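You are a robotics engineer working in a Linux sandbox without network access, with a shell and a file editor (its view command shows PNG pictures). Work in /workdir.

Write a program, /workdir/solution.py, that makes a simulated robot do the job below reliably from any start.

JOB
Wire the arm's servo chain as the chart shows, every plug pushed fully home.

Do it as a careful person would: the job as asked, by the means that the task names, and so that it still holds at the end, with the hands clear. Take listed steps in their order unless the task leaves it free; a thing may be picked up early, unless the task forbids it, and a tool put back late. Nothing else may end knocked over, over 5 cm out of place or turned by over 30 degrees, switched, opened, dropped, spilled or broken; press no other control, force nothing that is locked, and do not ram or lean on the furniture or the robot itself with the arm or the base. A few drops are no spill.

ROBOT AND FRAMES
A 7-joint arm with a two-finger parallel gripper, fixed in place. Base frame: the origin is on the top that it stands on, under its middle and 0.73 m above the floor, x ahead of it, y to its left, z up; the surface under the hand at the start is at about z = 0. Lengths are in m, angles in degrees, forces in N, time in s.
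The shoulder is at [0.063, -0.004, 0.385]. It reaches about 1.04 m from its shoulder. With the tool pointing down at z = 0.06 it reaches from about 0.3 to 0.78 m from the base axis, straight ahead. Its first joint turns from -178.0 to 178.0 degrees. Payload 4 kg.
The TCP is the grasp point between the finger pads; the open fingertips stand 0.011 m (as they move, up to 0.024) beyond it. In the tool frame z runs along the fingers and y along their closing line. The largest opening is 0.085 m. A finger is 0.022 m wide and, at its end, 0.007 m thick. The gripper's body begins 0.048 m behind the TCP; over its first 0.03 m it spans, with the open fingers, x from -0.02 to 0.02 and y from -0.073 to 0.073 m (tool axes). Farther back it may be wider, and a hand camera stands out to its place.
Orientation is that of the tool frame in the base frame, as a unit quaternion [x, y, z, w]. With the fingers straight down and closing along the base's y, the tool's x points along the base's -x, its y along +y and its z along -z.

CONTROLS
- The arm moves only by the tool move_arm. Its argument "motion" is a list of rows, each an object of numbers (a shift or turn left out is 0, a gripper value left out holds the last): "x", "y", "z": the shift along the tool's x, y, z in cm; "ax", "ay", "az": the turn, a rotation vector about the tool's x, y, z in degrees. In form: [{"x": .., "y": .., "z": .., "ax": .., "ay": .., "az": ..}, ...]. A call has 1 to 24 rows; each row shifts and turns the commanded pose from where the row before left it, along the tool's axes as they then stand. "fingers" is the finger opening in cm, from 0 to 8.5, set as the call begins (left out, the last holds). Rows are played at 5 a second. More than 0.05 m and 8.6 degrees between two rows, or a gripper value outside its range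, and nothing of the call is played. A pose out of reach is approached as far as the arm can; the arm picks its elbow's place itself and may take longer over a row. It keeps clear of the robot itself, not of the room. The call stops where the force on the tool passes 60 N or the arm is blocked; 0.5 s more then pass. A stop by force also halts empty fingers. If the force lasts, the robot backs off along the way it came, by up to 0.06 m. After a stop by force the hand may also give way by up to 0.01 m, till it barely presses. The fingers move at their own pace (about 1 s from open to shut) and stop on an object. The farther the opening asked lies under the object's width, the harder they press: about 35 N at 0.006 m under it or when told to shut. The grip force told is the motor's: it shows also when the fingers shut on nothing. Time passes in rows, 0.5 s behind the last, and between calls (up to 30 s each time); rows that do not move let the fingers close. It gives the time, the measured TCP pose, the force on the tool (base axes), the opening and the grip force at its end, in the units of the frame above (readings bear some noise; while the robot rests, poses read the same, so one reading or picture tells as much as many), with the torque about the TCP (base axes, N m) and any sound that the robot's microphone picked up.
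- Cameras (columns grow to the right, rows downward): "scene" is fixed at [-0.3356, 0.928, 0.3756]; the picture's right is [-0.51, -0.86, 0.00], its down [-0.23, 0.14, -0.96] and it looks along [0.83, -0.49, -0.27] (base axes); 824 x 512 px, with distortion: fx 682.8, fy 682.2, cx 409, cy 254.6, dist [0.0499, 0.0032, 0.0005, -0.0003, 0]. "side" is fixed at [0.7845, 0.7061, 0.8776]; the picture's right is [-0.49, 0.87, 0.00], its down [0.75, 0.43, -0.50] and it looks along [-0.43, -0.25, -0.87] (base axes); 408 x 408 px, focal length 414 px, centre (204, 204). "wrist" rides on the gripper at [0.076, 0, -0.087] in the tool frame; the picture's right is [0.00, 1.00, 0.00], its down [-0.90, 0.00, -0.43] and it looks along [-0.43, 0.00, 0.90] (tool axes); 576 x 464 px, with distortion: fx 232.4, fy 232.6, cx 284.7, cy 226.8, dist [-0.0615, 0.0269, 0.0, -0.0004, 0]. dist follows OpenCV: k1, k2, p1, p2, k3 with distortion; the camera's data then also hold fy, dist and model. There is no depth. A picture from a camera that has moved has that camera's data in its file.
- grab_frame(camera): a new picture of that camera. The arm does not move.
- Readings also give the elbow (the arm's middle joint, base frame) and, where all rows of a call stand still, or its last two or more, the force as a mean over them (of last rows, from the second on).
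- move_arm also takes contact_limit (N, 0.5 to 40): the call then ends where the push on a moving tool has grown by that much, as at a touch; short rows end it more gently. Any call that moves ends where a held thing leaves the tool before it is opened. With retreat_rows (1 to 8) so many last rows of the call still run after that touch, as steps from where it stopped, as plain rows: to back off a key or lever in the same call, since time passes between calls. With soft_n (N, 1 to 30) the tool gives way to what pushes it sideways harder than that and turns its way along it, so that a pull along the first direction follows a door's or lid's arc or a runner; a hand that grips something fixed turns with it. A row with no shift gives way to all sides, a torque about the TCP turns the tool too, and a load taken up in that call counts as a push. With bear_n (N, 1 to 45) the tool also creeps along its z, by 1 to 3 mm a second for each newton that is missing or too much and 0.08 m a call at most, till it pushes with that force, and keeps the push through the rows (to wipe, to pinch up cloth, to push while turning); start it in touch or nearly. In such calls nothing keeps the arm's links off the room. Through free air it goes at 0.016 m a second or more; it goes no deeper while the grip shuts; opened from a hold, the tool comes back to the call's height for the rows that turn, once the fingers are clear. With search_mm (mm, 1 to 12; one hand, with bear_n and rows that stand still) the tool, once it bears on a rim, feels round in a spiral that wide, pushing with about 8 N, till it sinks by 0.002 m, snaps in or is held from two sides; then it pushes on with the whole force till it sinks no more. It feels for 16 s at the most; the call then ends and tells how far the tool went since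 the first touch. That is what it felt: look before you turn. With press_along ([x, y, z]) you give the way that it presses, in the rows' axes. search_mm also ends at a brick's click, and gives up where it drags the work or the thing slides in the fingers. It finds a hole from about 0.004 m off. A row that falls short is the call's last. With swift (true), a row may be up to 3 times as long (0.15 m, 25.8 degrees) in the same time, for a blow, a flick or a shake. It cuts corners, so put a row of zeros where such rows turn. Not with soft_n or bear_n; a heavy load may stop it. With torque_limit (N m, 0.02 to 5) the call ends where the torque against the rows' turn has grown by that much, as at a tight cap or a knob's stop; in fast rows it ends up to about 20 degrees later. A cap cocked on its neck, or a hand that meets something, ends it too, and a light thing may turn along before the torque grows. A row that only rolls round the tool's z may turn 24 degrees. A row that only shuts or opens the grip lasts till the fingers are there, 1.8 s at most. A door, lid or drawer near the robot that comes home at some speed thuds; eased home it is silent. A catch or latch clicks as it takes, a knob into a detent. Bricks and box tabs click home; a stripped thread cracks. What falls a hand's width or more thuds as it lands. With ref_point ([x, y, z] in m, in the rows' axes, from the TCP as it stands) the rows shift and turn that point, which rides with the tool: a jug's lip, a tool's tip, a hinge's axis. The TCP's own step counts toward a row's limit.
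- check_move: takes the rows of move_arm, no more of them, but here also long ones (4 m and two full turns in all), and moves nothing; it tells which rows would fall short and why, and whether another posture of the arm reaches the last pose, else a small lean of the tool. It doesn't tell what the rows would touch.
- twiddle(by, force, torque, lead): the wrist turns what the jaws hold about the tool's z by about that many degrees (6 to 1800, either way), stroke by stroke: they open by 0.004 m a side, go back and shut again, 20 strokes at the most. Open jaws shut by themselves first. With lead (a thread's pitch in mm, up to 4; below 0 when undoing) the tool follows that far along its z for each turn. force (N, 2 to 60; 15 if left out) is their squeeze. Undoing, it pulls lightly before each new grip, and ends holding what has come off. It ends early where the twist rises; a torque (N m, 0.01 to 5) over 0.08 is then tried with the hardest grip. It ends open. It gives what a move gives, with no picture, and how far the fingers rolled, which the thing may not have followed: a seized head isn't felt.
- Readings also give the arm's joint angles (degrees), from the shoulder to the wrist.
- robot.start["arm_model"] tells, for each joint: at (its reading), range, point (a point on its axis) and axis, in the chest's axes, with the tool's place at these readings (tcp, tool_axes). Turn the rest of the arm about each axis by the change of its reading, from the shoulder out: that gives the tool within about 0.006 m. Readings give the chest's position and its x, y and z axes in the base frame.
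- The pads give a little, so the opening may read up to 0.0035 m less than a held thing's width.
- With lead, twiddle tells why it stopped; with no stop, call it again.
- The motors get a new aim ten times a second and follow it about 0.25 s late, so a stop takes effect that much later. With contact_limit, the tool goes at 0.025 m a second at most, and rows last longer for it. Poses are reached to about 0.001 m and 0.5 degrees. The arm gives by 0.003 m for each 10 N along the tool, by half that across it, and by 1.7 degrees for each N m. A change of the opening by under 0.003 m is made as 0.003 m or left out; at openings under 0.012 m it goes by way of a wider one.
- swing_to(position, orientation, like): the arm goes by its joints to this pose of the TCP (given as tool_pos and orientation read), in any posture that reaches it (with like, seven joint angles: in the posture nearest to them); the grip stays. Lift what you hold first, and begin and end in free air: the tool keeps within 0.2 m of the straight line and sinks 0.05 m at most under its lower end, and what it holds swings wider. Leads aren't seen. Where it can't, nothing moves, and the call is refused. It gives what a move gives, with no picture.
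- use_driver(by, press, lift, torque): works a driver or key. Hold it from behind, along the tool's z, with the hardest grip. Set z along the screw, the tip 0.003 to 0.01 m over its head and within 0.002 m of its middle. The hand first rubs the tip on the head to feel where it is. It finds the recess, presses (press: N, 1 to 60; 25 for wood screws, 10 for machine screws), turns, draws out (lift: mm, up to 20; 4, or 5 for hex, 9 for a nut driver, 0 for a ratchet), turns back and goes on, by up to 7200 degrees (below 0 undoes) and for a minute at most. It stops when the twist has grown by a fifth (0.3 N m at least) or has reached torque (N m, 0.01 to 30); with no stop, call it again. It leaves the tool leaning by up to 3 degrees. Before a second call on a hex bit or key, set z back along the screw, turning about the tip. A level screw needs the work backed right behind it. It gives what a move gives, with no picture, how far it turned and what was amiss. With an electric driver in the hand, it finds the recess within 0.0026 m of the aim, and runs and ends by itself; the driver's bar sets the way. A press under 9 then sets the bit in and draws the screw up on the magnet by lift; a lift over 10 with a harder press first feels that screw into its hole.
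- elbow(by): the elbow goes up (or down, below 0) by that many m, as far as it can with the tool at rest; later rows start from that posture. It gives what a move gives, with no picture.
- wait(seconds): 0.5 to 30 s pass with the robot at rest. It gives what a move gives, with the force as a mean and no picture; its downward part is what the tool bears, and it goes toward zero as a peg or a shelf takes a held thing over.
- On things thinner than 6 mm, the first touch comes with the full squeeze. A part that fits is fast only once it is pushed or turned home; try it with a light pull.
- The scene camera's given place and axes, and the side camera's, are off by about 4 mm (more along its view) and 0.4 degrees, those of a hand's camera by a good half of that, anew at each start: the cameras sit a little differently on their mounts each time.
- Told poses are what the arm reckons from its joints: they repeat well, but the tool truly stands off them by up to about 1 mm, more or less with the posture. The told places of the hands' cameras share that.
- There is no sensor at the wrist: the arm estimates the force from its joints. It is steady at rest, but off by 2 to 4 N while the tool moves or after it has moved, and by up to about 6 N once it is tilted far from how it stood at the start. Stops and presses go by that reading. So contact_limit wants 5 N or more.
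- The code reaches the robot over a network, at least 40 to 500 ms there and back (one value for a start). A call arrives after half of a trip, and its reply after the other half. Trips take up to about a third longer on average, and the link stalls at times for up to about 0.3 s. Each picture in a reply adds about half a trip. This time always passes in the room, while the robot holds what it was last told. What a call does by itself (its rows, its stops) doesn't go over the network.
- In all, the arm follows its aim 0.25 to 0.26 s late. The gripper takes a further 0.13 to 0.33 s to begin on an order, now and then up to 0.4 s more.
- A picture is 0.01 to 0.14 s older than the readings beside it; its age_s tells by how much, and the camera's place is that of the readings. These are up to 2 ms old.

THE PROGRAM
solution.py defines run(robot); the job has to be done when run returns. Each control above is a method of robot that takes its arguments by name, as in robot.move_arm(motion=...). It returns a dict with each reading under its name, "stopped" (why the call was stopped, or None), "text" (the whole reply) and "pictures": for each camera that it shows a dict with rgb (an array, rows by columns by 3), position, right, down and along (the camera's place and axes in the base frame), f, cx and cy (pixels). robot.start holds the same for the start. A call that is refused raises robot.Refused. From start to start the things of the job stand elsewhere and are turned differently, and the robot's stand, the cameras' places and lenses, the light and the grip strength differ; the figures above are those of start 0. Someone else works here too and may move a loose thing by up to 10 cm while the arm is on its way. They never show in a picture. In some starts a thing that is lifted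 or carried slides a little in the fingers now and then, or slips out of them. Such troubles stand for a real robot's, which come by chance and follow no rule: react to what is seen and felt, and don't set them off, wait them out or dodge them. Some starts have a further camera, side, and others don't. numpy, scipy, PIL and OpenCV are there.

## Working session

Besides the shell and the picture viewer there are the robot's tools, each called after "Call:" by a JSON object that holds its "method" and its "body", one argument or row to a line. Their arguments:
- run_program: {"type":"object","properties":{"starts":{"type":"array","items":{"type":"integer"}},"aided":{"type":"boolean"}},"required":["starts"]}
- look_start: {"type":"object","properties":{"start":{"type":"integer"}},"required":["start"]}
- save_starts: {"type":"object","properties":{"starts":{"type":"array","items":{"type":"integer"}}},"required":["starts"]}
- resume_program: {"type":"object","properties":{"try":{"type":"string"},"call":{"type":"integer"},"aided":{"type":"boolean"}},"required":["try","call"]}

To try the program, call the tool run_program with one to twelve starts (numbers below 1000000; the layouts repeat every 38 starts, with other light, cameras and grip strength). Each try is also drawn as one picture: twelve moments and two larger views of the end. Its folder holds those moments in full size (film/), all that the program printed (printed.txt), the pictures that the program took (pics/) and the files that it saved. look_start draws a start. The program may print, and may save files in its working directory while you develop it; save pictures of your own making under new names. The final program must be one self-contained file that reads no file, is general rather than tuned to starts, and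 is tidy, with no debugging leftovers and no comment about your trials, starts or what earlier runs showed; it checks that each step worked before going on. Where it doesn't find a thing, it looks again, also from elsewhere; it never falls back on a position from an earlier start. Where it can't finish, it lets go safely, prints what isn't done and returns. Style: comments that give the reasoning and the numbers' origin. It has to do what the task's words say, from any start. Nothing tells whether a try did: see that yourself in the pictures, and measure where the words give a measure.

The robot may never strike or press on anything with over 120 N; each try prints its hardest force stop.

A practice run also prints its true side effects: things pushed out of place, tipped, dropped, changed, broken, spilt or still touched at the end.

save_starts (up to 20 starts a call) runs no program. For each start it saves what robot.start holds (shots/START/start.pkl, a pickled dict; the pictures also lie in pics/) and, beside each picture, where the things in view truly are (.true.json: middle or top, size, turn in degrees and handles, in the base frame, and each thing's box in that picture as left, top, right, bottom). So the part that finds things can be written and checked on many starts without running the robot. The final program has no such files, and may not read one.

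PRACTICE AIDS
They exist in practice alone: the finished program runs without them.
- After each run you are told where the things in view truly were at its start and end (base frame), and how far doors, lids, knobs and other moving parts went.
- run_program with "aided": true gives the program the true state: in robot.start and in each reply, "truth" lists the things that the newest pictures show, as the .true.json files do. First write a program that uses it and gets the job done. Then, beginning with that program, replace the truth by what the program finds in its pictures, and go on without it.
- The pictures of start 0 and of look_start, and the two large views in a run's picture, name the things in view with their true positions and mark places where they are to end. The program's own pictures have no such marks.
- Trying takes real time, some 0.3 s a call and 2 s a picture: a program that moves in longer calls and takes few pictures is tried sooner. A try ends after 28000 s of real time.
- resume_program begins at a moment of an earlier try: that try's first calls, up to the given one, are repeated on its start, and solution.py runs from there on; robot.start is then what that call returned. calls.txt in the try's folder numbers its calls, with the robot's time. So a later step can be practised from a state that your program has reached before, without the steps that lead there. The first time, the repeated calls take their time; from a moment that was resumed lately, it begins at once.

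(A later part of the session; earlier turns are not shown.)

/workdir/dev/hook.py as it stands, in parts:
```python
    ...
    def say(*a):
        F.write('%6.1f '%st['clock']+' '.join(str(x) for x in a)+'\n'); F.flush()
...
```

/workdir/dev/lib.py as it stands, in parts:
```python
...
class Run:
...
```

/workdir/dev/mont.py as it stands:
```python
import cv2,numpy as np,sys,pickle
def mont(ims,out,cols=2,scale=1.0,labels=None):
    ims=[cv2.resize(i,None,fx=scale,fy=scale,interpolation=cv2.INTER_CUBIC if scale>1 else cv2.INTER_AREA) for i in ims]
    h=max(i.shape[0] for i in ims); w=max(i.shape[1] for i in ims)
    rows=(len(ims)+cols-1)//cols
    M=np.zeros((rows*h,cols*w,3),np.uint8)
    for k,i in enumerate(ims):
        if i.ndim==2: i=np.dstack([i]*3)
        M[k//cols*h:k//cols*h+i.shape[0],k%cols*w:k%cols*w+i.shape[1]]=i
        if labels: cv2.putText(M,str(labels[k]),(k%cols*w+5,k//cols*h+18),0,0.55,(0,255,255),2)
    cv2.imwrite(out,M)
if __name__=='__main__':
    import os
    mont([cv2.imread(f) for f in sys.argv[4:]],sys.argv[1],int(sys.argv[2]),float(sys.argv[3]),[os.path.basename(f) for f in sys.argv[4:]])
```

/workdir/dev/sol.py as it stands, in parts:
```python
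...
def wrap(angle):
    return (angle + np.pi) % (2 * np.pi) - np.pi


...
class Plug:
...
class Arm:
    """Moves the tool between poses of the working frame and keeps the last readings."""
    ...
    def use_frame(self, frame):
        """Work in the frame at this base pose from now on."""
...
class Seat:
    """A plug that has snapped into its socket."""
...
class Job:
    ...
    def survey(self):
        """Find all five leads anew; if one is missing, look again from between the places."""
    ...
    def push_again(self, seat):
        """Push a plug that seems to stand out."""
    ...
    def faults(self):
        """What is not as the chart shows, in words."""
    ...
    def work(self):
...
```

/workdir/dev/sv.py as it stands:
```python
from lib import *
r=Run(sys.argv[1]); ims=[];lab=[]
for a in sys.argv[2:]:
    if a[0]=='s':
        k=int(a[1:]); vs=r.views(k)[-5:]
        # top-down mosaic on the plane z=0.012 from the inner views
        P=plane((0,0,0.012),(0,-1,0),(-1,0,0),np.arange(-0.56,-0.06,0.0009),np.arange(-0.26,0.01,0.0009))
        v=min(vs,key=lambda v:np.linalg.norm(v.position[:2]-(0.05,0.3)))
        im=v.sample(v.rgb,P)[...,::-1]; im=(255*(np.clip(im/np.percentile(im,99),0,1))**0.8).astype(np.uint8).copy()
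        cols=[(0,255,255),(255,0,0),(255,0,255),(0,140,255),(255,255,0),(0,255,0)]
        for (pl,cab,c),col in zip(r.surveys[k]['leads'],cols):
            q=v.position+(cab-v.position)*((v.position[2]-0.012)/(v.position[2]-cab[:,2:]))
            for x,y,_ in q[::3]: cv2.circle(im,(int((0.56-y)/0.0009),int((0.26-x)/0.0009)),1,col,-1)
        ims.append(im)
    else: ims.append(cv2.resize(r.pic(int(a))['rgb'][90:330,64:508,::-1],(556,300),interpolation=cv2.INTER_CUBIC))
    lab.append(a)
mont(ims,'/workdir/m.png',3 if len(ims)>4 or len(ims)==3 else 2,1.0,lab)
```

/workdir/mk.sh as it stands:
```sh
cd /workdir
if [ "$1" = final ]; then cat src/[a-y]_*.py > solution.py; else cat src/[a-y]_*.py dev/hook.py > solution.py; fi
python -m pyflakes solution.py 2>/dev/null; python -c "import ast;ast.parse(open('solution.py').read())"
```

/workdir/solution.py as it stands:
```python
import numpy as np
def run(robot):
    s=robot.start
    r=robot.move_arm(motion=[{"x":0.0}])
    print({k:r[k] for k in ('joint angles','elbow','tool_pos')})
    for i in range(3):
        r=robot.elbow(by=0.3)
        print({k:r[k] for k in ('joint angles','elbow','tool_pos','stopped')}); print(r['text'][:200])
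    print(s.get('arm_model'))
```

Call:
{"method": "resume_program", "body": {
  "try": "023_start31",
  "call": 290
}}

```text
start 31: the program ran to its end; ended at 646 s after 4 calls; force stops 0; side effects: none; picture: runs/024_start31/film.png
truly, at the start (base frame, m): power lead middle [0.618, 0.088, 0.002]; power plug middle [0.532, 0.028, 0.008], turned 112.0 degrees; power plug middle [0.514, 0.072, 0.008], turned 112.0 degrees; bus lead middle [0.518, 0.128, 0.003]; bus plug middle [0.423, 0.086, 0.008], turned 100.0 degrees; bus plug middle [0.407, 0.132, 0.008], turned 96.0 degrees; bus lead middle [0.533, 0.191, 0.004]; bus plug middle [0.429, 0.205, 0.008], turned 70.0 degrees; bus plug middle [0.438, 0.239, 0.008], turned 75.0 degrees; bus lead middle [0.548, 0.338, 0.003]; bus plug middle [0.441, 0.352, 0.008], turned 69.0 degrees; bus plug middle [0.458, 0.397, 0.008], turned 69.0 degrees; bus lead middle [0.549, 0.507, 0.003]; bus plug middle [0.448, 0.471, 0.008], turned 97.0 degrees; bus plug middle [0.442, 0.519, 0.008], turned 97.0 degrees; target cube middle [0.545, -0.19, 0.016], turned 78.0 degrees
truly, at the end (base frame, m): power lead middle [0.427, 0.049, 0.022]; power plug middle [0.327, 0.005, 0.042], turned 90.0 degrees; power plug middle [0.327, 0.093, 0.042], turned 90.0 degrees; bus lead middle [0.42, 0.215, 0.024]; bus plug middle [0.325, 0.127, 0.042], turned 90.0 degrees; bus plug middle [0.326, 0.303, 0.042], turned 90.0 degrees; bus lead middle [0.424, 0.269, 0.022]; bus plug middle [0.326, 0.201, 0.042], turned 90.0 degrees; bus plug middle [0.325, 0.337, 0.042], turned 90.0 degrees; bus lead middle [0.421, 0.319, 0.025]; bus plug middle [0.325, 0.235, 0.042], turned 90.0 degrees; bus plug middle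 [0.325, 0.405, 0.042], turned 90.0 degrees; bus lead middle [0.446, 0.418, 0.013]; bus plug middle [0.325, 0.439, 0.042], turned 90.0 degrees; bus plug middle [0.419, 0.521, 0.008], turned 38.0 degrees; ballast slug middle [0.395, 0.735, 0.015], turned 0.0 degrees
{'joint angles': [32.3, 68.4, -61.8, 56.2, 56.1, 80.7, -106.8], 'elbow': [0.3939, 0.2011, 0.545], 'tool_pos': [0.4419, 0.5079, 0.1896]}
{'joint angles': [46.5, 56.7, -15.8, 57.1, 14.2, 67.8, -87.3], 'elbow': [0.306, 0.2501, 0.6168], 'tool_pos': [0.4422, 0.5082, 0.191], 'stopped': None}
clock: 643.3
tool_pos: [0.4422, 0.5082, 0.191]
orientation: [0.973, -0.229, 0.0, 0.0]
ft_force: [-3.2, 0.3, -1.6]
ft_torque: [-0.1, -0.38, -0.06]
grip_width: 0.0476
finger_force: 0.0
joint angles: [46
{'joint angles': [52.0, 55.5, -2.2, 57.7, 1.9, 66.8, -80.5], 'elbow': [0.2779, 0.27, 0.6231], 'tool_pos': [0.4421, 0.5079, 0.1901], 'stopped': None}
clock: 644.8
tool_pos: [0.4421, 0.5079, 0.1901]
orientation: [0.973, -0.229, 0.0, 0.0]
ft_force: [-1.2, -1.1, -2.7]
ft_torque: [0.09, -0.01, -0.03]
grip_width: 0.0476
finger_force: 0.2
joint angles: [
{'joint angles': [52.0, 55.6, -2.2, 57.7, 2.0, 66.8, -80.5], 'elbow': [0.2779, 0.27, 0.6231], 'tool_pos': [0.4422, 0.5078, 0.1899], 'stopped': None}
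clock: 645.7
tool_pos: [0.4422, 0.5078, 0.1899]
orientation: [0.973, -0.229, 0.0, 0.0]
ft_force: [-1.3, -1.1, -2.6]
ft_torque: [0.1, -0.02, -0.03]
grip_width: 0.0476
finger_force: 0.1
joint angles: [5
{'at': [20.68, 31.38, 48.75, 83.39, -23.72, 75.91, -150.3], 'range': [[-175.0, 175.0], [-126.0, 126.0], [-175.0, 175.0], [2.0, 145.0], [-175.0, 175.0], [-117.0, 117.0], [-175.0, 175.0]], 'point': [[0.06, 0.0, -0.1283], [0.0619, -0.005, 0.0], [0.1666, 0.0277, 0.1797], [0.2715, 0.0717, 0.3568], [0.4495, -0.0229, 0.3037], [0.5389, -0.0736, 0.278], [0.539, -0.0737, 0.1105]], 'axis': [[0.0, 0.0, 1.0], [-0.3531, 0.9356, 0.0], [-0.4871, -0.1839, -0.8538], [0.3677, 0.8436, -0.3914], [-0.843, 0.48, 0.2427], [0.4946, 0.8691, -0.0013], [0.0, 0.0015, 1.0]], 'slides': [False, False, False, False, False, False, False], 'tcp': [0.539, -0.0739, -0.0315], 'tool_axes': [[-1.0, -0.001, 0.0], [-0.001, 1.0, -0.0015], [0.0, -0.0015, -1.0]]}
```

```bash
cd /workdir; awk '/pre#93/,/survey/' runs/023_start32/trace.txt | cut -c1-150;  grep -B3 'pre#93' runs/023_start32/trace.txt | cut -c1-150; awk '/pre#70/,/survey/' runs/023_start32/trace.txt | cut -c1-150
```

```text
 627.4  pre#93 [-6 -0 25 y-1 t90]
 629.8    mv (23.1 10.0 62.9|0 12 -24) at (30.3 9.2 64.9|0 11 -24) F [10.2 -3.8 -2.3] w 16.4  
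 630.8    mv (16.7 10.0 62.9|0 14 -24) at (28.6 9.3 64.9|1 12 -24) F [16.1 -4.3 -4.7] w 16.0  
 631.7    mv (10.9 10.0 62.9|0 14 -24) at (27.9 9.8 65.6|1 12 -24) F [20.3 -6.1 -4.8] w 16.0  
 632.7    mv (5.2 10.0 62.9|0 14 -24) at (27.2 10.5 66.1|1 12 -25) F [25.6 -8.5 -7.1] w 16.0  
 633.6    mv (1.2 10.0 62.9|0 15 -24) at (26.8 10.8 66.5|1 11 -25) F [29.4 -8.  -7. ] w 16.0  
 634.4    mv (-2.3 10.0 62.9|0 15 -24) at (26.2 11.4 67.3|1 11 -25) F [29.5 -8.4 -5.9] w 16.0  
 636.1    mv (26.2 10.0 62.9|0 12 -24) at (26.9 10.7 67.3|-0 13 -24) F [-0.1  4.9  5.7] w 16.0  
 636.1  stuck
 642.7    mv (62.2 9.7 28.3|0 12 -24) at (63.6 8.1 32.8|0 12 -24) F [1.1 1.1 5.5] w 16.0  
 645.1  SQ0.6
 645.1  sq#94 [-5 -0 25 y0 t86]
 648.3    mv (23.1 9.2 65.2|0 12 -24) at (29.1 9.6 65.4|0 11 -24) F [ 7.7 -2.2 -1.8] w 16.0  
 649.2    mv (15.3 9.2 65.2|0 14 -24) at (27.8 9.7 65.1|1 12 -24) F [16.  -5.6 -5. ] w 16.0  
 650.2    mv (9.9 9.2 65.2|0 14 -24) at (27.4 10.0 65.1|1 12 -24) F [20.9 -7.8 -7.4] w 16.0  
 651.1    mv (5.1 9.2 65.2|0 14 -24) at (26.6 10.6 65.8|1 12 -25) F [24.3 -9.3 -8.7] w 16.0  
 652.1    mv (0.6 9.2 65.2|0 15 -24) at (26.2 11.2 66.6|1 12 -25) F [28.9 -8.5 -7.8] w 16.0  
 652.9    mv (-2.8 9.2 65.2|0 15 -24) at (25.9 11.2 66.8|1 11 -25) F [30.3 -6.3 -7.5] w 16.0  
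 654.6    mv (25.9 9.2 65.2|0 12 -24) at (26.4 10.0 66.9|-0 12 -24) F [1.9 2.9 3.5] w 16.0  
 654.6  stuck
 668.4 plug_in RETRY the plug did not sit right in the fingers pics 91 95
 679.7 survey 11 pics 95 100 cpu 9 costs [7, 7, 8, 10, 8] [[3, 6], [2, 5], [4, 7], [1]] gaps 3:0.0/0.92 6:0.0/0.89 5:0.0/0.93 2:0.0/0.93 4:0.0/0.92 7:
 602.0 next 0<-(58 35 8|27)
 614.6  close (58.1 35.2 7.5|27 0 0) pics 91
 622.2  take p12 r-8 o32 c0.9 w16.4
 627.4  pre#93 [-6 -0 25 y-1 t90]
 461.5  pre#70 [-7 -0 27 y-1 t90]
 463.7    mv (20.6 8.1 66.5|-0 6 -18) at (28.1 7.3 68.7|1 5 -19) F [10.8 -3.6 -1.6] w 16.4  
 464.7    mv (14.4 8.1 66.5|0 8 -18) at (26.6 7.8 69.6|0 6 -18) F [14.6 -4.  -1.6] w 16.0  
 465.7    mv (7.3 8.1 66.5|0 8 -18) at (25.8 8.5 70.5|1 6 -18) F [20.4 -3.9 -3.7] w 16.0  
 466.7    mv (1.4 8.1 66.5|0 8 -18) at (23.8 9.5 72.6|1 5 -18) F [23.6 -3.2 -2.7] w 16.0  
 467.6    mv (-4.3 8.1 66.5|0 9 -18) at (21.6 10.5 75.3|1 6 -19) F [25.9 -1.2 -0.4] w 16.0  
 468.6    mv (-10.6 8.1 66.5|0 9 -18) at (16.3 11.5 79.3|0 6 -19) F [25.7  7.2  9. ] w 16.0  
 470.3    mv (16.3 8.1 66.5|0 6 -18) at (19.7 8.5 67.8|-0 6 -18) F [ 3.9 -0.1  1. ] w 16.0  
 470.3  stuck
 477.5    mv (59.7 8.0 30.8|0 6 -18) at (62.0 5.8 36.1|-0 6 -18) F [ 1.6 -1.2  7.4] w 16.4  
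 478.7    mv (59.7 8.0 30.8|0 6 -18) at (61.9 5.7 35.9|-0 6 -18) F [ 0.9 -1.1  6.5] w 16.4  
 480.0  SQ1.6
 480.0  sq#71 [2 0 25 y-0 t78]
 483.1    mv (20.6 8.0 69.0|0 6 -18) at (21.1 8.0 68.5|0 6 -18) F [3.1 1.  0.8] w 16.4  
 484.3    mv (9.6 8.0 69.0|0 8 -18) at (19.5 8.2 70.9|0 6 -19) F [12.1 -2.2 -1.1] w 16.0  
 485.5    mv (1.3 8.0 69.0|0 8 -18) at (18.8 8.6 70.9|1 6 -19) F [20.6 -4.4 -3.7] w 16.0  
 486.4    mv (-3.8 8.0 69.0|0 8 -18) at (18.5 8.8 71.3|0 6 -19) F [23.9 -6.5 -4.7] w 16.0  
 487.4    mv (-8.8 8.0 69.0|0 9 -18) at (14.8 10.4 75.1|0 6 -19) F [23.3 -0.5  1.2] w 16.0  
 489.0    mv (14.8 8.0 69.0|0 6 -18) at (17.3 9.0 67.3|0 6 -18) F [3.3 2.1 0.6] w 16.0  
 489.0  stuck
 499.0 press_afresh RETRY the plug fell out of the socket pics 72 72
 499.0 plug_in RETRY the plug fell out of the socket pics 68 72
 509.4 survey 8 pics 72 77 cpu 9 costs [7, 8, 8, 11, 8] [[2, 5], [3, 6], [4, 7], [1]] gaps 3:0.0/0.89 6:0.0/0.90 5:0.0/0.92 2:0.0/0.93 4:0.0/0.92 7:0.
```

```bash
cd /workdir/dev; python sv.py 023_start32 61 62 70 71 93 94
```

```text
(no output)
```

View /workdir/m.png

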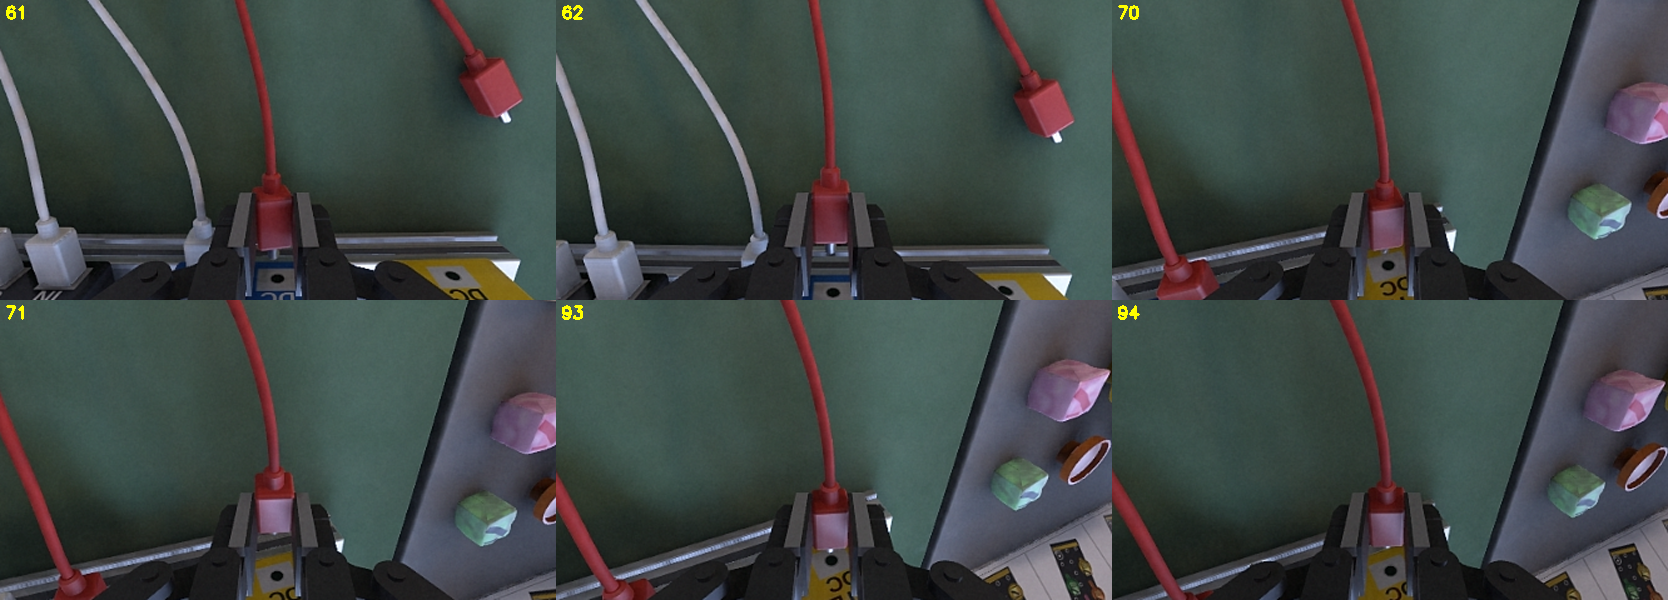

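```bash
cd /workdir/dev; cat > t22.py <<'E'
import re,glob,sys,numpy as np
rows=[]
for f in sorted(glob.glob('/workdir/runs/02[23]_*/trace.txt')):
    cur=[];pre='';nx=''
    for l in open(f):
        if ' next ' in l: nx=l.split('next ')[1][0]
        if 'pre#' in l or 'sq#' in l: pre=l[7:].strip(); cur=[]
        m=re.search(r'mv \((.*?)\|(.*?)\) at \((.*?)\|(.*?)\) F \[(.*?)\]',l)
        if m: cur.append([np.array(x.split(),float) for x in m.groups()]+['snap' in l])
        if re.search(r' (home|stuck|blocked)$',l.rstrip()) and len(cur)>=2:
            out=l.split()[-1]; last=cur[-2]; 
            pk=max(cur[:-1],key=lambda c:c[4][0])
            rows.append((f.split('/')[-2],nx,out,len(cur)-1,pk[4],pk[2][1:]-pk[0][1:],cur[-1][1],pre)); cur=[]
H=[r for r in rows if r[2]=='home']
print(len(H),'home; steps',np.bincount([r[3] for r in H]))
F=np.array([r[4] for r in H]); print('F mean',F.mean(0).round(1),'sd',F.std(0).round(1))
D=np.array([r[5] for r in H]); print('dev mean',D.mean(0).round(1),'sd',D.std(0).round(1))
for r in rows:
    if r[2]!='home' or r[3]>=5 or abs(r[6][2])>5: print(r[0][4:],r[1],r[2],r[3],r[4],r[5].round(1),r[6],r[7])
E
python t22.py
```

```text
236 home; steps [  0   0  10 221   3   2]
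F mean [16.4  0.3 -6.5] sd [2.1 2.6 1.9]
dev mean [ 0.2 -0.1] sd [0.6 0.5]
start12 4 stuck 6 [ 27.3  -1.3 -12.1] [-0.5 -0.5] [0. 0. 0.] pre#44 [-6 -0 22 y0 t99]
start12 4 blocked 2 [ 19.4   0.7 -10.5] [ 0.3 -1.3] [0. 0. 0.] sq#45 [-6 -0 19 y0 t96]
start12 4 blocked 2 [18.4 -0.5 -5.3] [0.1 0.3] [0. 0. 0.] sq#45 [-6 -0 19 y0 t96]
start12 4 stuck 6 [ 26.8  -1.3 -10.8] [ 0.  -0.2] [0. 0. 0.] sq#45 [-6 -0 19 y0 t96]
start12 8 home 5 [ 24.6  -2.  -10. ] [-0.4  0.1] [ 0. -0.  0.] pre#71 [-6 -0 22 y0 t96]
start12 5 stuck 6 [27.4  1.  -0.6] [0.1 3.9] [0. 0. 0.] pre#87 [-7 0 27 y-0 t109]
start12 1 blocked 2 [19.4 -2.5 -6.4] [0.1 0.6] [ 0. -6.  0.] pre#112 [-4 -0 23 y0 t92]
start15 7 blocked 2 [19.5  3.6 -4.4] [1.7 1.3] [0. 0. 0.] pre#53 [-16 0 21 y0 t90]
start15 1 home 3 [16.2 -3.2 -6. ] [ 1.1 -0.8] [  0.  -6. -18.] pre#78 [-4 -1 21 y1 t90]
start15 0 stuck 6 [29.4 -6.8 -4.9] [3.1 3.5] [  0.   6. -24.] pre#107 [-4 0 25 y-0 t90]
start15 0 stuck 6 [29.4 -7.  -5.2] [3.  1.1] [  0.   6. -24.] sq#108 [-2 0 25 y0 t86]
start15 0 home 3 [17.5 -4.   1.4] [ 1.  -0.2] [  0.   6. -24.] sq#108 [-2 0 25 y0 t86]
start16 0 stuck 6 [29.7 -6.5 -2. ] [2.1 5.1] [  0.   6. -18.] pre#85 [-7 -1 26 y-1 t90]
start16 0 stuck 6 [29.7 -5.9 -3.2] [3.4 5.3] [  0.   6. -18.] sq#86 [-4 -0 27 y0 t84]
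start16 0 home 3 [17.7 -5.1 -1.6] [0.9 1.5] [  0.   6. -18.] pre#110 [-6 -0 23 y-0 t90]
start2 4 stuck 6 [29.3 -3.5 -5.2] [-1.1  1.4] [ 0. 12.  0.] pre#61 [-5 -0 21 y-0 t85]
start20 4 stuck 6 [29.6 -3.5 -9.2] [-0.7  1.2] [0. 0. 0.] pre#69 [-6 -0 21 y0 t86]
start21 2 stuck 6 [29.1 -2.5 -5.1] [0.5 2.6] [0. 0. 0.] pre#69 [-6 0 19 y0 t78]
start21 2 stuck 6 [29.3 -1.3 -9. ] [0.1 1.7] [0. 0. 0.] sq#70 [-6 0 19 y0 t82]
start21 2 stuck 6 [29.1 -0.5 -4.3] [-0.2 -0.2] [0. 0. 0.] sq#70 [-6 0 19 y0 t82]
start8 7 stuck 6 [ 33.    4.  -11.7] [0.1 0.9] [0. 0. 0.] pre#69 [-4 1 20 y0 t84]
start8 7 stuck 6 [ 31.7   3.5 -13.5] [0.2 0.2] [0. 0. 0.] sq#70 [-4 0 20 y-0 t87]
start29 5 stuck 6 [ 30.9  -1.6 -14.2] [ 0.6 -0.2] [0. 0. 0.] pre#45 [-6 -1 21 y0 t98]
start29 0 home 5 [26.8 -7.3 -3.6] [1.2 3.6] [0. 0. 0.] pre#78 [-4 -1 23 y0 t90]
start29 1 stuck 6 [31.5 -2.4 -1.3] [1.1 8.2] [  0. -12.   0.] pre#114 [-10 -1 23 y1 t84]
start29 1 stuck 6 [30.5 -3.3 -1. ] [0.8 6.3] [  0. -12.   0.] sq#115 [-6 1 24 y-0 t80]
start32 1 stuck 6 [30.5 -7.5 -4.6] [0.1 6.2] [ 0. -6.  0.] pre#61 [-5 -1 25 y0 t91]
start32 0 stuck 6 [25.9 -1.2 -0.4] [2.4 8.8] [  0.   6. -18.] pre#70 [-7 -0 27 y-1 t90]
start32 0 stuck 5 [23.9 -6.5 -4.7] [0.8 2.3] [  0.   6. -18.] sq#71 [2 0 25 y-0 t78]
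start32 0 stuck 6 [29.5 -8.4 -5.9] [1.4 4.4] [  0.  12. -24.] pre#93 [-6 -0 25 y-1 t90]
start32 0 stuck 6 [30.3 -6.3 -7.5] [2.  1.6] [  0.  12. -24.] sq#94 [-5 -0 25 y0 t86]
start32 0 stuck 6 [29.8 -5.7 -7.8] [1.7 3. ] [  0.  12. -24.] pre#102 [-6 -1 25 y-1 t90]
start32 0 stuck 6 [29.4 -7.6 -6.9] [0.7 2.4] [  0.  12. -24.] sq#103 [-5 0 26 y0 t87]
start32 0 stuck 6 [28.4 -4.8 -4.9] [1.5 3.7] [  0.  12. -24.] pre#118 [-6 -0 26 y-1 t90]
start32 0 stuck 6 [29.4 -6.7 -6. ] [1.4 1.9] [  0.  12. -24.] sq#119 [-5 0 25 y0 t87]
start32 0 stuck 6 [29.6 -5.4 -7.9] [1.5 2.6] [  0.  12. -24.] pre#127 [-6 -0 25 y-1 t90]
start32 0 stuck 6 [28.9 -6.7 -8.5] [1.5 1.8] [  0.  12. -24.] sq#128 [-4 -0 25 y0 t88]
start34 8 stuck 2 [ 6.5 -2.1 -0.1] [0.5 1.1] [0. 0. 0.] pre#92 [10 0 18 y-1 t74]
start34 8 stuck 2 [ 8.9 -0.6  0.3] [0.1 1.6] [0. 0. 0.] sq#93 [10 -0 18 y-1 t74]
start36 4 stuck 6 [ 32.7  -1.7 -10. ] [-0.7  0.4] [0. 0. 0.] pre#29 [-6 -1 20 y0 t86]
```

```bash
cd /workdir/dev; python sv.py 023_start29 s8 s9 s10 s11 s12 s13 s14 s15 s16; grep survey ../runs/023_start29/trace.txt | tail -8 | sed 's/.*gaps//'
```

```text
 9:0.0/0.88 8:0.5/0.90 3:2.0/0.87 6:0.0/0.87 5:0.0/0.90 2:2.0/0.92 4:0.0/0.90 7:0.0/0.91 0:0.5/0.89
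 9:0.0/0.88 8:2.0/0.89 3:0.5/0.85 6:0.0/0.89 5:0.0/0.90 2:2.0/0.93 4:0.5/0.91 7:2.0/0.91 0:0.5/0.89
 9:0.0/0.85 8:2.0/0.90 3:2.0/0.78 6:0.0/0.89 5:0.0/0.90 2:2.0/0.92 4:0.5/0.91 7:2.0/0.92 0:0.5/0.89
 9:0.0/0.88 8:2.0/0.90 3:2.0/0.76 6:2.0/0.77 5:0.0/0.89 2:2.0/0.92 4:0.0/0.91 7:2.0/0.91 0:0.5/0.90
 9:0.0/0.89 8:2.0/0.90 3:2.0/0.77 6:2.0/0.77 5:0.0/0.89 2:2.0/0.92 4:2.0/0.91 7:2.0/0.91 0:1.5/0.90
 9:0.0/0.87 8:0.5/0.90 3:2.0/0.80 6:2.0/0.79 5:0.0/0.88 2:2.0/0.90 4:0.0/0.91 7:2.0/0.91 0:0.5/0.90
 9:0.0/0.87 8:2.0/0.91 3:2.0/0.76 6:2.0/0.79 5:0.0/0.90 2:2.0/0.92 4:0.0/0.91 7:2.0/0.91 0:0.5/0.90
 9:0.0/0.84 8:2.0/0.91 3:2.0/0.79 6:2.0/0.79 5:0.0/0.90 2:2.0/0.92 4:0.0/0.91 7:2.0/0.91 0:0.5/0.90 1:2.0/0.91
```

View /workdir/m.png

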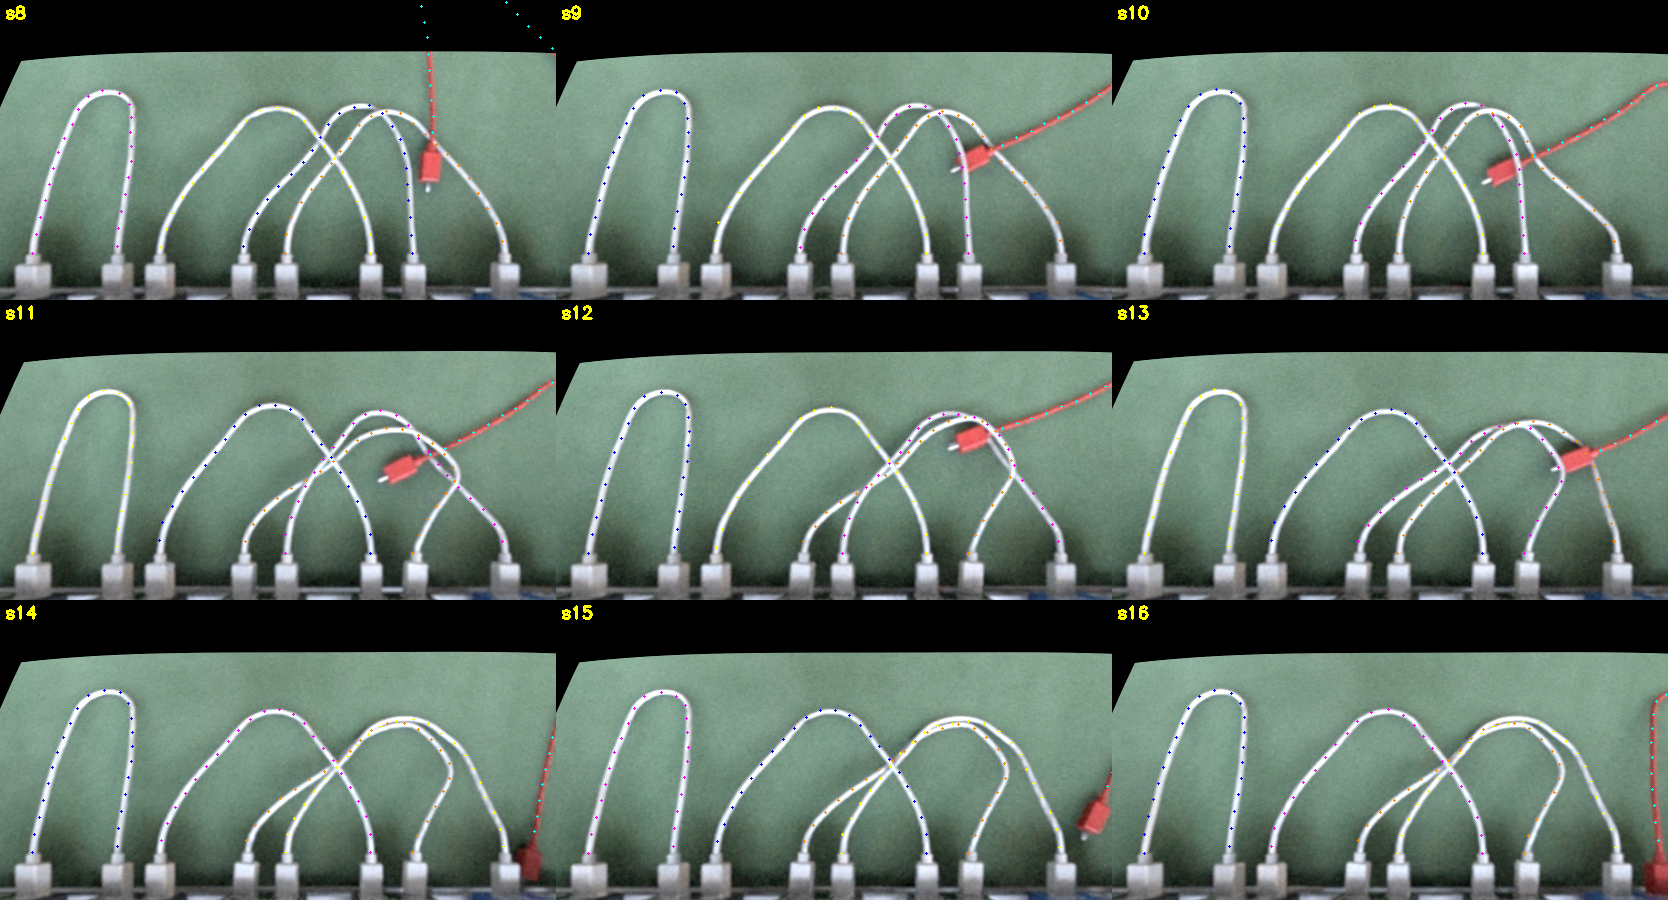

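```bash
cd /workdir/dev; cat t17.py; python t17.py 023_start29 3 2>&1 | tail -15; python t17.py 023_start29 6 | tail -12; grep -n '!' ../runs/023_start29/trace.txt; python sv.py 023_start29 s0 s1 s2 s3 s4 s5 s6 s7 s8
```

```text
from lib import *
r=Run(sys.argv[1]); k=int(sys.argv[2]); last=None
for i,p in enumerate(r.L['pics']):
    if not p['truth']: continue
    for col,c,yaw,tilt,size,ft in true_plugs([p['truth']],r.L['pics'][-1]['frame']):
        if c[0]<0.03 and abs(c[1]-SOCKET_Y[k])<0.012 and c[2]>0.03:
            s='%.0f %.0f %.0f y%.0f t%.0f'%(*(c*1e3),np.degrees(yaw),tilt)
            if s!=last: print(i,'%.0f'%p['clock'],s,ft); last=s
30 209 14 196 42 y0 t90 [0.035, 0.05]
93 720 15 195 42 y-4 t90 [0.035, 0.05]
100 774 15 195 42 y-4 t91 [0.033, 0.05]
107 835 15 195 42 y-3 t91 [0.033, 0.05]
38 262 14 332 42 y0 t90 [0.035, 0.05]
100 774 15 331 42 y-4 t91 [0.034, 0.05]
114: 702.0  !stop3
121: 760.0  !stop3
```

View /workdir/m.png

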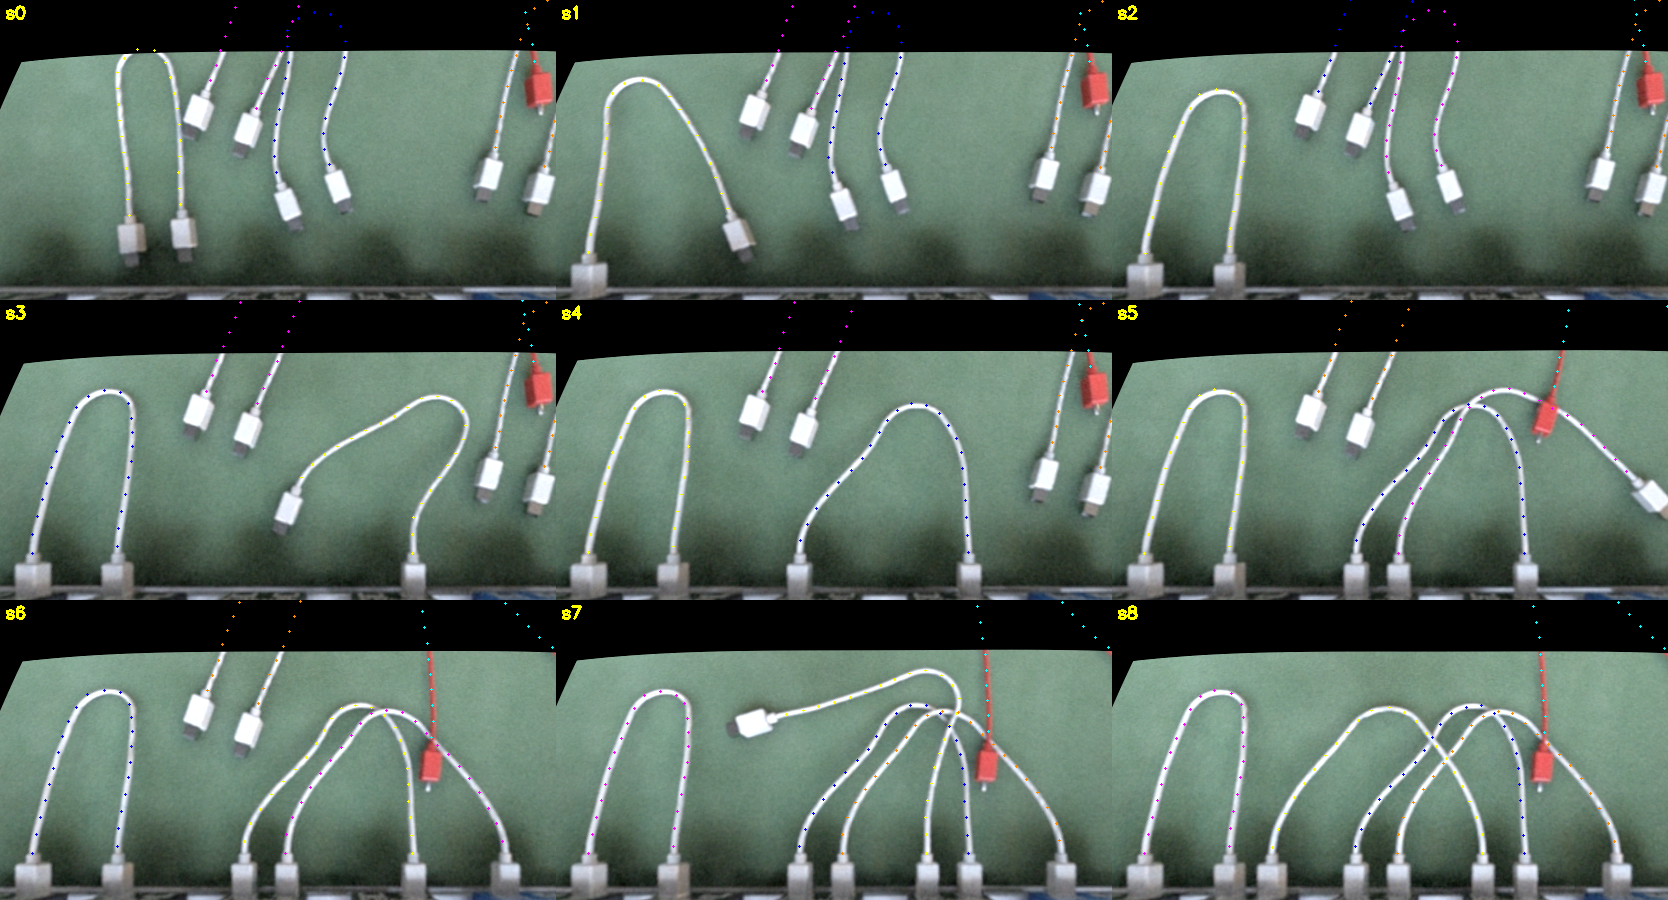

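```bash
cd /workdir/dev; cat x2.py | head -40; cat x1.py; tail -3 ../runs/023_start29/calls.txt
```

```text
def EXPERIMENT(env):
    ot=Job.take
    def tk(self,g):
        ot(self,g); a=self.arm; out=[]
        for o in (10,0,11.5,0,12.5,0,13.5,0,14.8,0,20,14.8,20,13.5,20,12,0):
            a.grip(o*1e-3); out.append('%s:%.1f/%.1f'%(o,a.opening*1e3,a.reply['finger_force']))
        print(' '.join(out)); a.grip(0.03); raise Trouble('x')
    Job.take=tk

def EXPERIMENT(env):
    global plan_pick,seat_pose
    errs=iter([(-10,0),(18,0),(-18,0),(12,3),(25,0),(0,7),(-12,0),(15,0)]+[(0,0)]*50)
    osp=seat_pose; say=env['say']; opp=plan_pick; cur={'n':9}
    oi=Job.plug_in
    def pi(self,lead,seen,socket):
        cur['e']=next(errs) if seen.colour=='white' else (-12,0); cur['n']=0; say(' ERR',cur['e'])
        try: return oi(self,lead,seen,socket)
        finally: cur['n']=9
    Job.plug_in=pi
    def pp(*a):
        g=opp(*a); cur['n']+=1
        if cur['n']!=2 or g is None: return g
        p,dz=cur['e']
        tip=g.pose[:3]+0.021*tool_axes(g.pose)[:,2]
        q=g.pose.copy(); q[4]+=np.radians(p); q[:3]=tip-0.021*tool_axes(q)[:,2]; q[2]+=dz*1e-3+0.004*abs(np.sin(np.radians(p)))
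        cur['q']=q; cur['g']=g.pose
        return replace(g,pose=q)
    plan_pick=pp
    seat_pose=lambda arm,plug,hold,socket: osp(arm,plug,cur['g'] if hold is cur.get('q') else hold,socket)
451 1045.3 s grab_frame
452 1047.5 s move_arm
453 1047.8 s grab_frame
```

```bash
cd /workdir/dev; cat > mkres.py <<'E'
# usage: mkres.py RUN survey_index body.py  -> solution.py that restores the state of that survey and runs body(job,arm,say)
from lib import *
import subprocess
r=Run(sys.argv[1]); e=r.surveys[int(sys.argv[2])]; p=r.L['pics'][e['pics'][1]-1]
state=dict(frame=p['frame'].tolist(),mount=p['mount'].tolist(),chart=e['chart'],seats={int(k):(c,q.tolist(),e['holds'][k].tolist()) for k,(c,q) in e['seated'].items()})
calls=[l for l in open(r.d+'/calls.txt') if 'grab_frame' in l]
print('resume at call',calls[e['pics'][1]-1].split()[0])
subprocess.run(['sh','/workdir/mk.sh'])
body=open(sys.argv[3]).read() if len(sys.argv)>3 else 'def body(job,arm,say): job.work()\n'
open('/workdir/solution.py','a').write('\nSTATE=%r\n'%state+body+'''
def EXPERIMENT(env):
    global _run
    def _r(robot):
        arm=Arm(robot); arm.use_frame(STATE['frame']); arm.mount=np.array(STATE['mount']); arm.goal[3]=wrap(arm.goal[3])
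        job=Job(arm,STATE['chart'])
        for k,(c,q,h) in STATE['seats'].items(): job.seats[k]=Seat(Plug(c,np.array(q),socket=k),np.array(h))
        body(job,arm,env['say']); print(job.faults())
    _run=_r
''')
E
cat > b1.py <<'E'
def body(job,arm,say):
    job.survey()
    for k in (3,6,5):
        say('--- push',k); job.push_again(job.seats[k])
    job.survey()
E
python mkres.py 023_start29 -1 b1.py
```

```text
resume at call 453
```

Call:
{"method": "resume_program", "body": {
  "try": "023_start29",
  "call": 453,
  "aided": true
}}

```text
start 29: the program ran to its end; ended at 1161 s after 59 calls; force stops 0; side effects: none; picture: runs/025_start29/film.png
truly, at the start (base frame, m): power lead middle [0.537, 0.701, 0.003]; power plug middle [0.571, 0.603, 0.008], turned 180.0 degrees; power plug middle [0.521, 0.595, 0.008], turned -172.0 degrees; bus lead middle [0.526, 0.611, 0.003]; bus plug middle [0.521, 0.503, 0.008], turned 164.0 degrees; bus plug middle [0.475, 0.516, 0.008], turned 165.0 degrees; bus lead middle [0.312, 0.599, 0.003]; bus plug middle [0.339, 0.506, 0.008], turned -160.0 degrees; bus plug middle [0.294, 0.489, 0.008], turned -160.0 degrees; bus lead middle [0.269, 0.664, 0.003]; bus plug middle [0.256, 0.557, 0.008], turned 160.0 degrees; bus plug middle [0.211, 0.573, 0.008], turned 160.0 degrees; bus lead middle [0.164, 0.565, 0.003]; bus plug middle [0.198, 0.463, 0.008], turned -174.0 degrees; bus plug middle [0.151, 0.459, 0.008], turned -174.0 degrees; ballast slug middle [-0.135, 0.495, 0.015], turned 90.0 degrees
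truly, at the end (base frame, m): power lead middle [0.551, 0.528, 0.023]; power plug middle [0.595, 0.428, 0.042], turned -180.0 degrees; power plug middle [0.507, 0.427, 0.042], turned 180.0 degrees; bus lead middle [0.392, 0.518, 0.02]; bus plug middle [0.473, 0.426, 0.042], turned -180.0 degrees; bus plug middle [0.297, 0.426, 0.042], turned -180.0 degrees; bus lead middle [0.362, 0.513, 0.022]; bus plug middle [0.399, 0.426, 0.042], turned -180.0 degrees; bus plug middle [0.263, 0.426, 0.042], turned 180.0 degrees; bus lead middle [0.28, 0.52, 0.023]; bus plug middle [0.365, 0.426, 0.042], turned -180.0 degrees; bus plug middle [0.195, 0.426, 0.042], turned 180.0 degrees; bus lead middle [0.126, 0.528, 0.023]; bus plug middle [0.161, 0.426, 0.042], turned -180.0 degrees; bus plug middle [0.093, 0.426, 0.042], turned -180.0 degrees; wiring chart middle [0.414, 0.226, 0.133], turned 173.0 degrees
[]
```

```bash
cd /workdir; cut -c1-220 runs/025_start29/trace.txt
```

```text
1060.2 survey 0 pics 0 5 cpu 11 costs [7, 8, 8, 8, 10] [[2, 5], [8, 9], [4, 7], [3, 6], [0, 1]] gaps 9:0.0/0.84 8:2.0/0.90 3:2.0/0.78 6:2.0/0.80 5:0.0/0.89 2:2.0/0.93 4:0.0/0.92 7:2.0/0.92 0:1.5/0.91 1:1.5/0.91
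1060.2 --- push 3
1081.8  take p0 r0 o26 c0.1 w15.9
1083.2    mv (9.9 196.0 63.3|0 0 0) at (17.8 196.5 64.1|0 -1 -0) F [10.5 -0.6  2.4] w 15.9  
1084.4    mv (4.9 196.0 63.3|0 2 0) at (18.0 196.7 63.8|1 -0 -0) F [17.2 -0.4  0.7] w 15.9  
1085.5    mv (1.2 196.0 63.3|0 2 0) at (17.9 196.8 64.0|1 -0 -0) F [23.8 -2.9 -2.9] w 15.9  
1086.5    mv (-0.8 196.0 63.3|0 2 0) at (17.8 196.9 64.1|1 -1 -0) F [26.1 -1.9 -2. ] w 15.9  
1087.5    mv (-3.2 196.0 63.3|0 3 0) at (17.8 197.0 64.2|1 -1 -1) F [29.5 -3.5 -4. ] w 15.9  
1088.5    mv (-5.4 196.0 63.3|0 3 0) at (17.7 197.0 64.5|1 -0 -1) F [32.2 -2.2 -4.3] w 15.9  
1090.4    mv (17.7 196.0 63.3|0 0 0) at (17.9 196.4 64.3|0 0 0) F [2.7 1.1 2.7] w 15.9  
1090.4  stuck
1097.7  AGAIN3 g2.0
1097.7 --- push 6
1106.9  take p0 r0 o26 c0.1 w15.9
1108.3    mv (9.5 332.0 62.6|-0 -0 0) at (16.9 332.3 63.3|0 -1 -0) F [10.3 -0.8  3.5] w 15.9  
1109.5    mv (4.1 332.0 62.6|0 2 0) at (17.1 332.4 63.1|0 -1 -0) F [17.9  0.3  1.5] w 15.9  
1110.6    mv (0.6 332.0 62.6|0 2 0) at (17.0 332.4 63.2|0 -1 -0) F [24.  -0.9 -0.9] w 15.9  
1111.7    mv (-1.5 332.0 62.6|0 2 0) at (17.0 332.6 63.2|0 -0 -1) F [25.2  0.8 -1.2] w 15.9  
1112.7    mv (-4.9 332.0 62.6|0 3 0) at (16.9 332.5 63.3|0 -1 -0) F [31.1  1.5 -4.5] w 15.9  
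1113.8    mv (-6.3 332.0 62.6|0 3 0) at (16.8 332.5 63.4|0 -1 -0) F [32.6  1.7 -4.6] w 15.9  
1115.6    mv (16.8 332.0 62.6|0 0 0) at (17.3 332.1 63.0|-0 0 0) F [0.7 1.8 3.3] w 15.9  
1115.6  stuck
1122.9  AGAIN6 g2.0
1122.9 --- push 5
1131.5  take p0 r0 o26 c0.2 w15.9
1132.9    mv (8.0 298.0 63.6|0 0 0) at (16.8 298.2 64.1|0 -1 -0) F [11.8 -1.1  0.8] w 15.9  
1134.1    mv (3.1 298.0 63.6|0 2 0) at (16.9 298.3 63.9|0 -1 -0) F [20.9 -1.3  1. ] w 15.9  
1135.3    mv (1.1 298.0 63.6|0 2 0) at (17.0 298.3 63.9|0 -1 -0) F [22.8 -1.4  0.3] w 15.9  
1136.4    mv (-2.4 298.0 63.6|0 2 0) at (17.0 298.6 63.9|1 -0 -1) F [29.2 -2.1 -3.4] w 15.9  
1137.4    mv (-3.8 298.0 63.6|0 3 0) at (16.9 298.6 64.0|1 -1 -1) F [31.6 -2.6 -4.3] w 15.9  
1138.4    mv (-5.4 298.0 63.6|0 3 0) at (16.9 298.5 64.0|1 -1 -1) F [32.8 -2.1 -5.2] w 15.9  
1140.3    mv (16.9 298.0 63.6|0 0 0) at (17.3 298.1 63.6|0 0 0) F [1.4 0.3 2.3] w 15.9  
1140.3  stuck
1148.0  AGAIN5 g0.0
1160.5 survey 1 pics 5 10 cpu 11 costs [7, 8, 8, 8, 10] [[2, 5], [4, 7], [8, 9], [3, 6], [0, 1]] gaps 9:0.0/0.88 8:2.0/0.91 3:0.0/0.88 6:0.0/0.88 5:0.0/0.90 2:2.0/0.92 4:0.0/0.90 7:0.0/0.91 0:0.5/0.89 1:2.0/0.91
```

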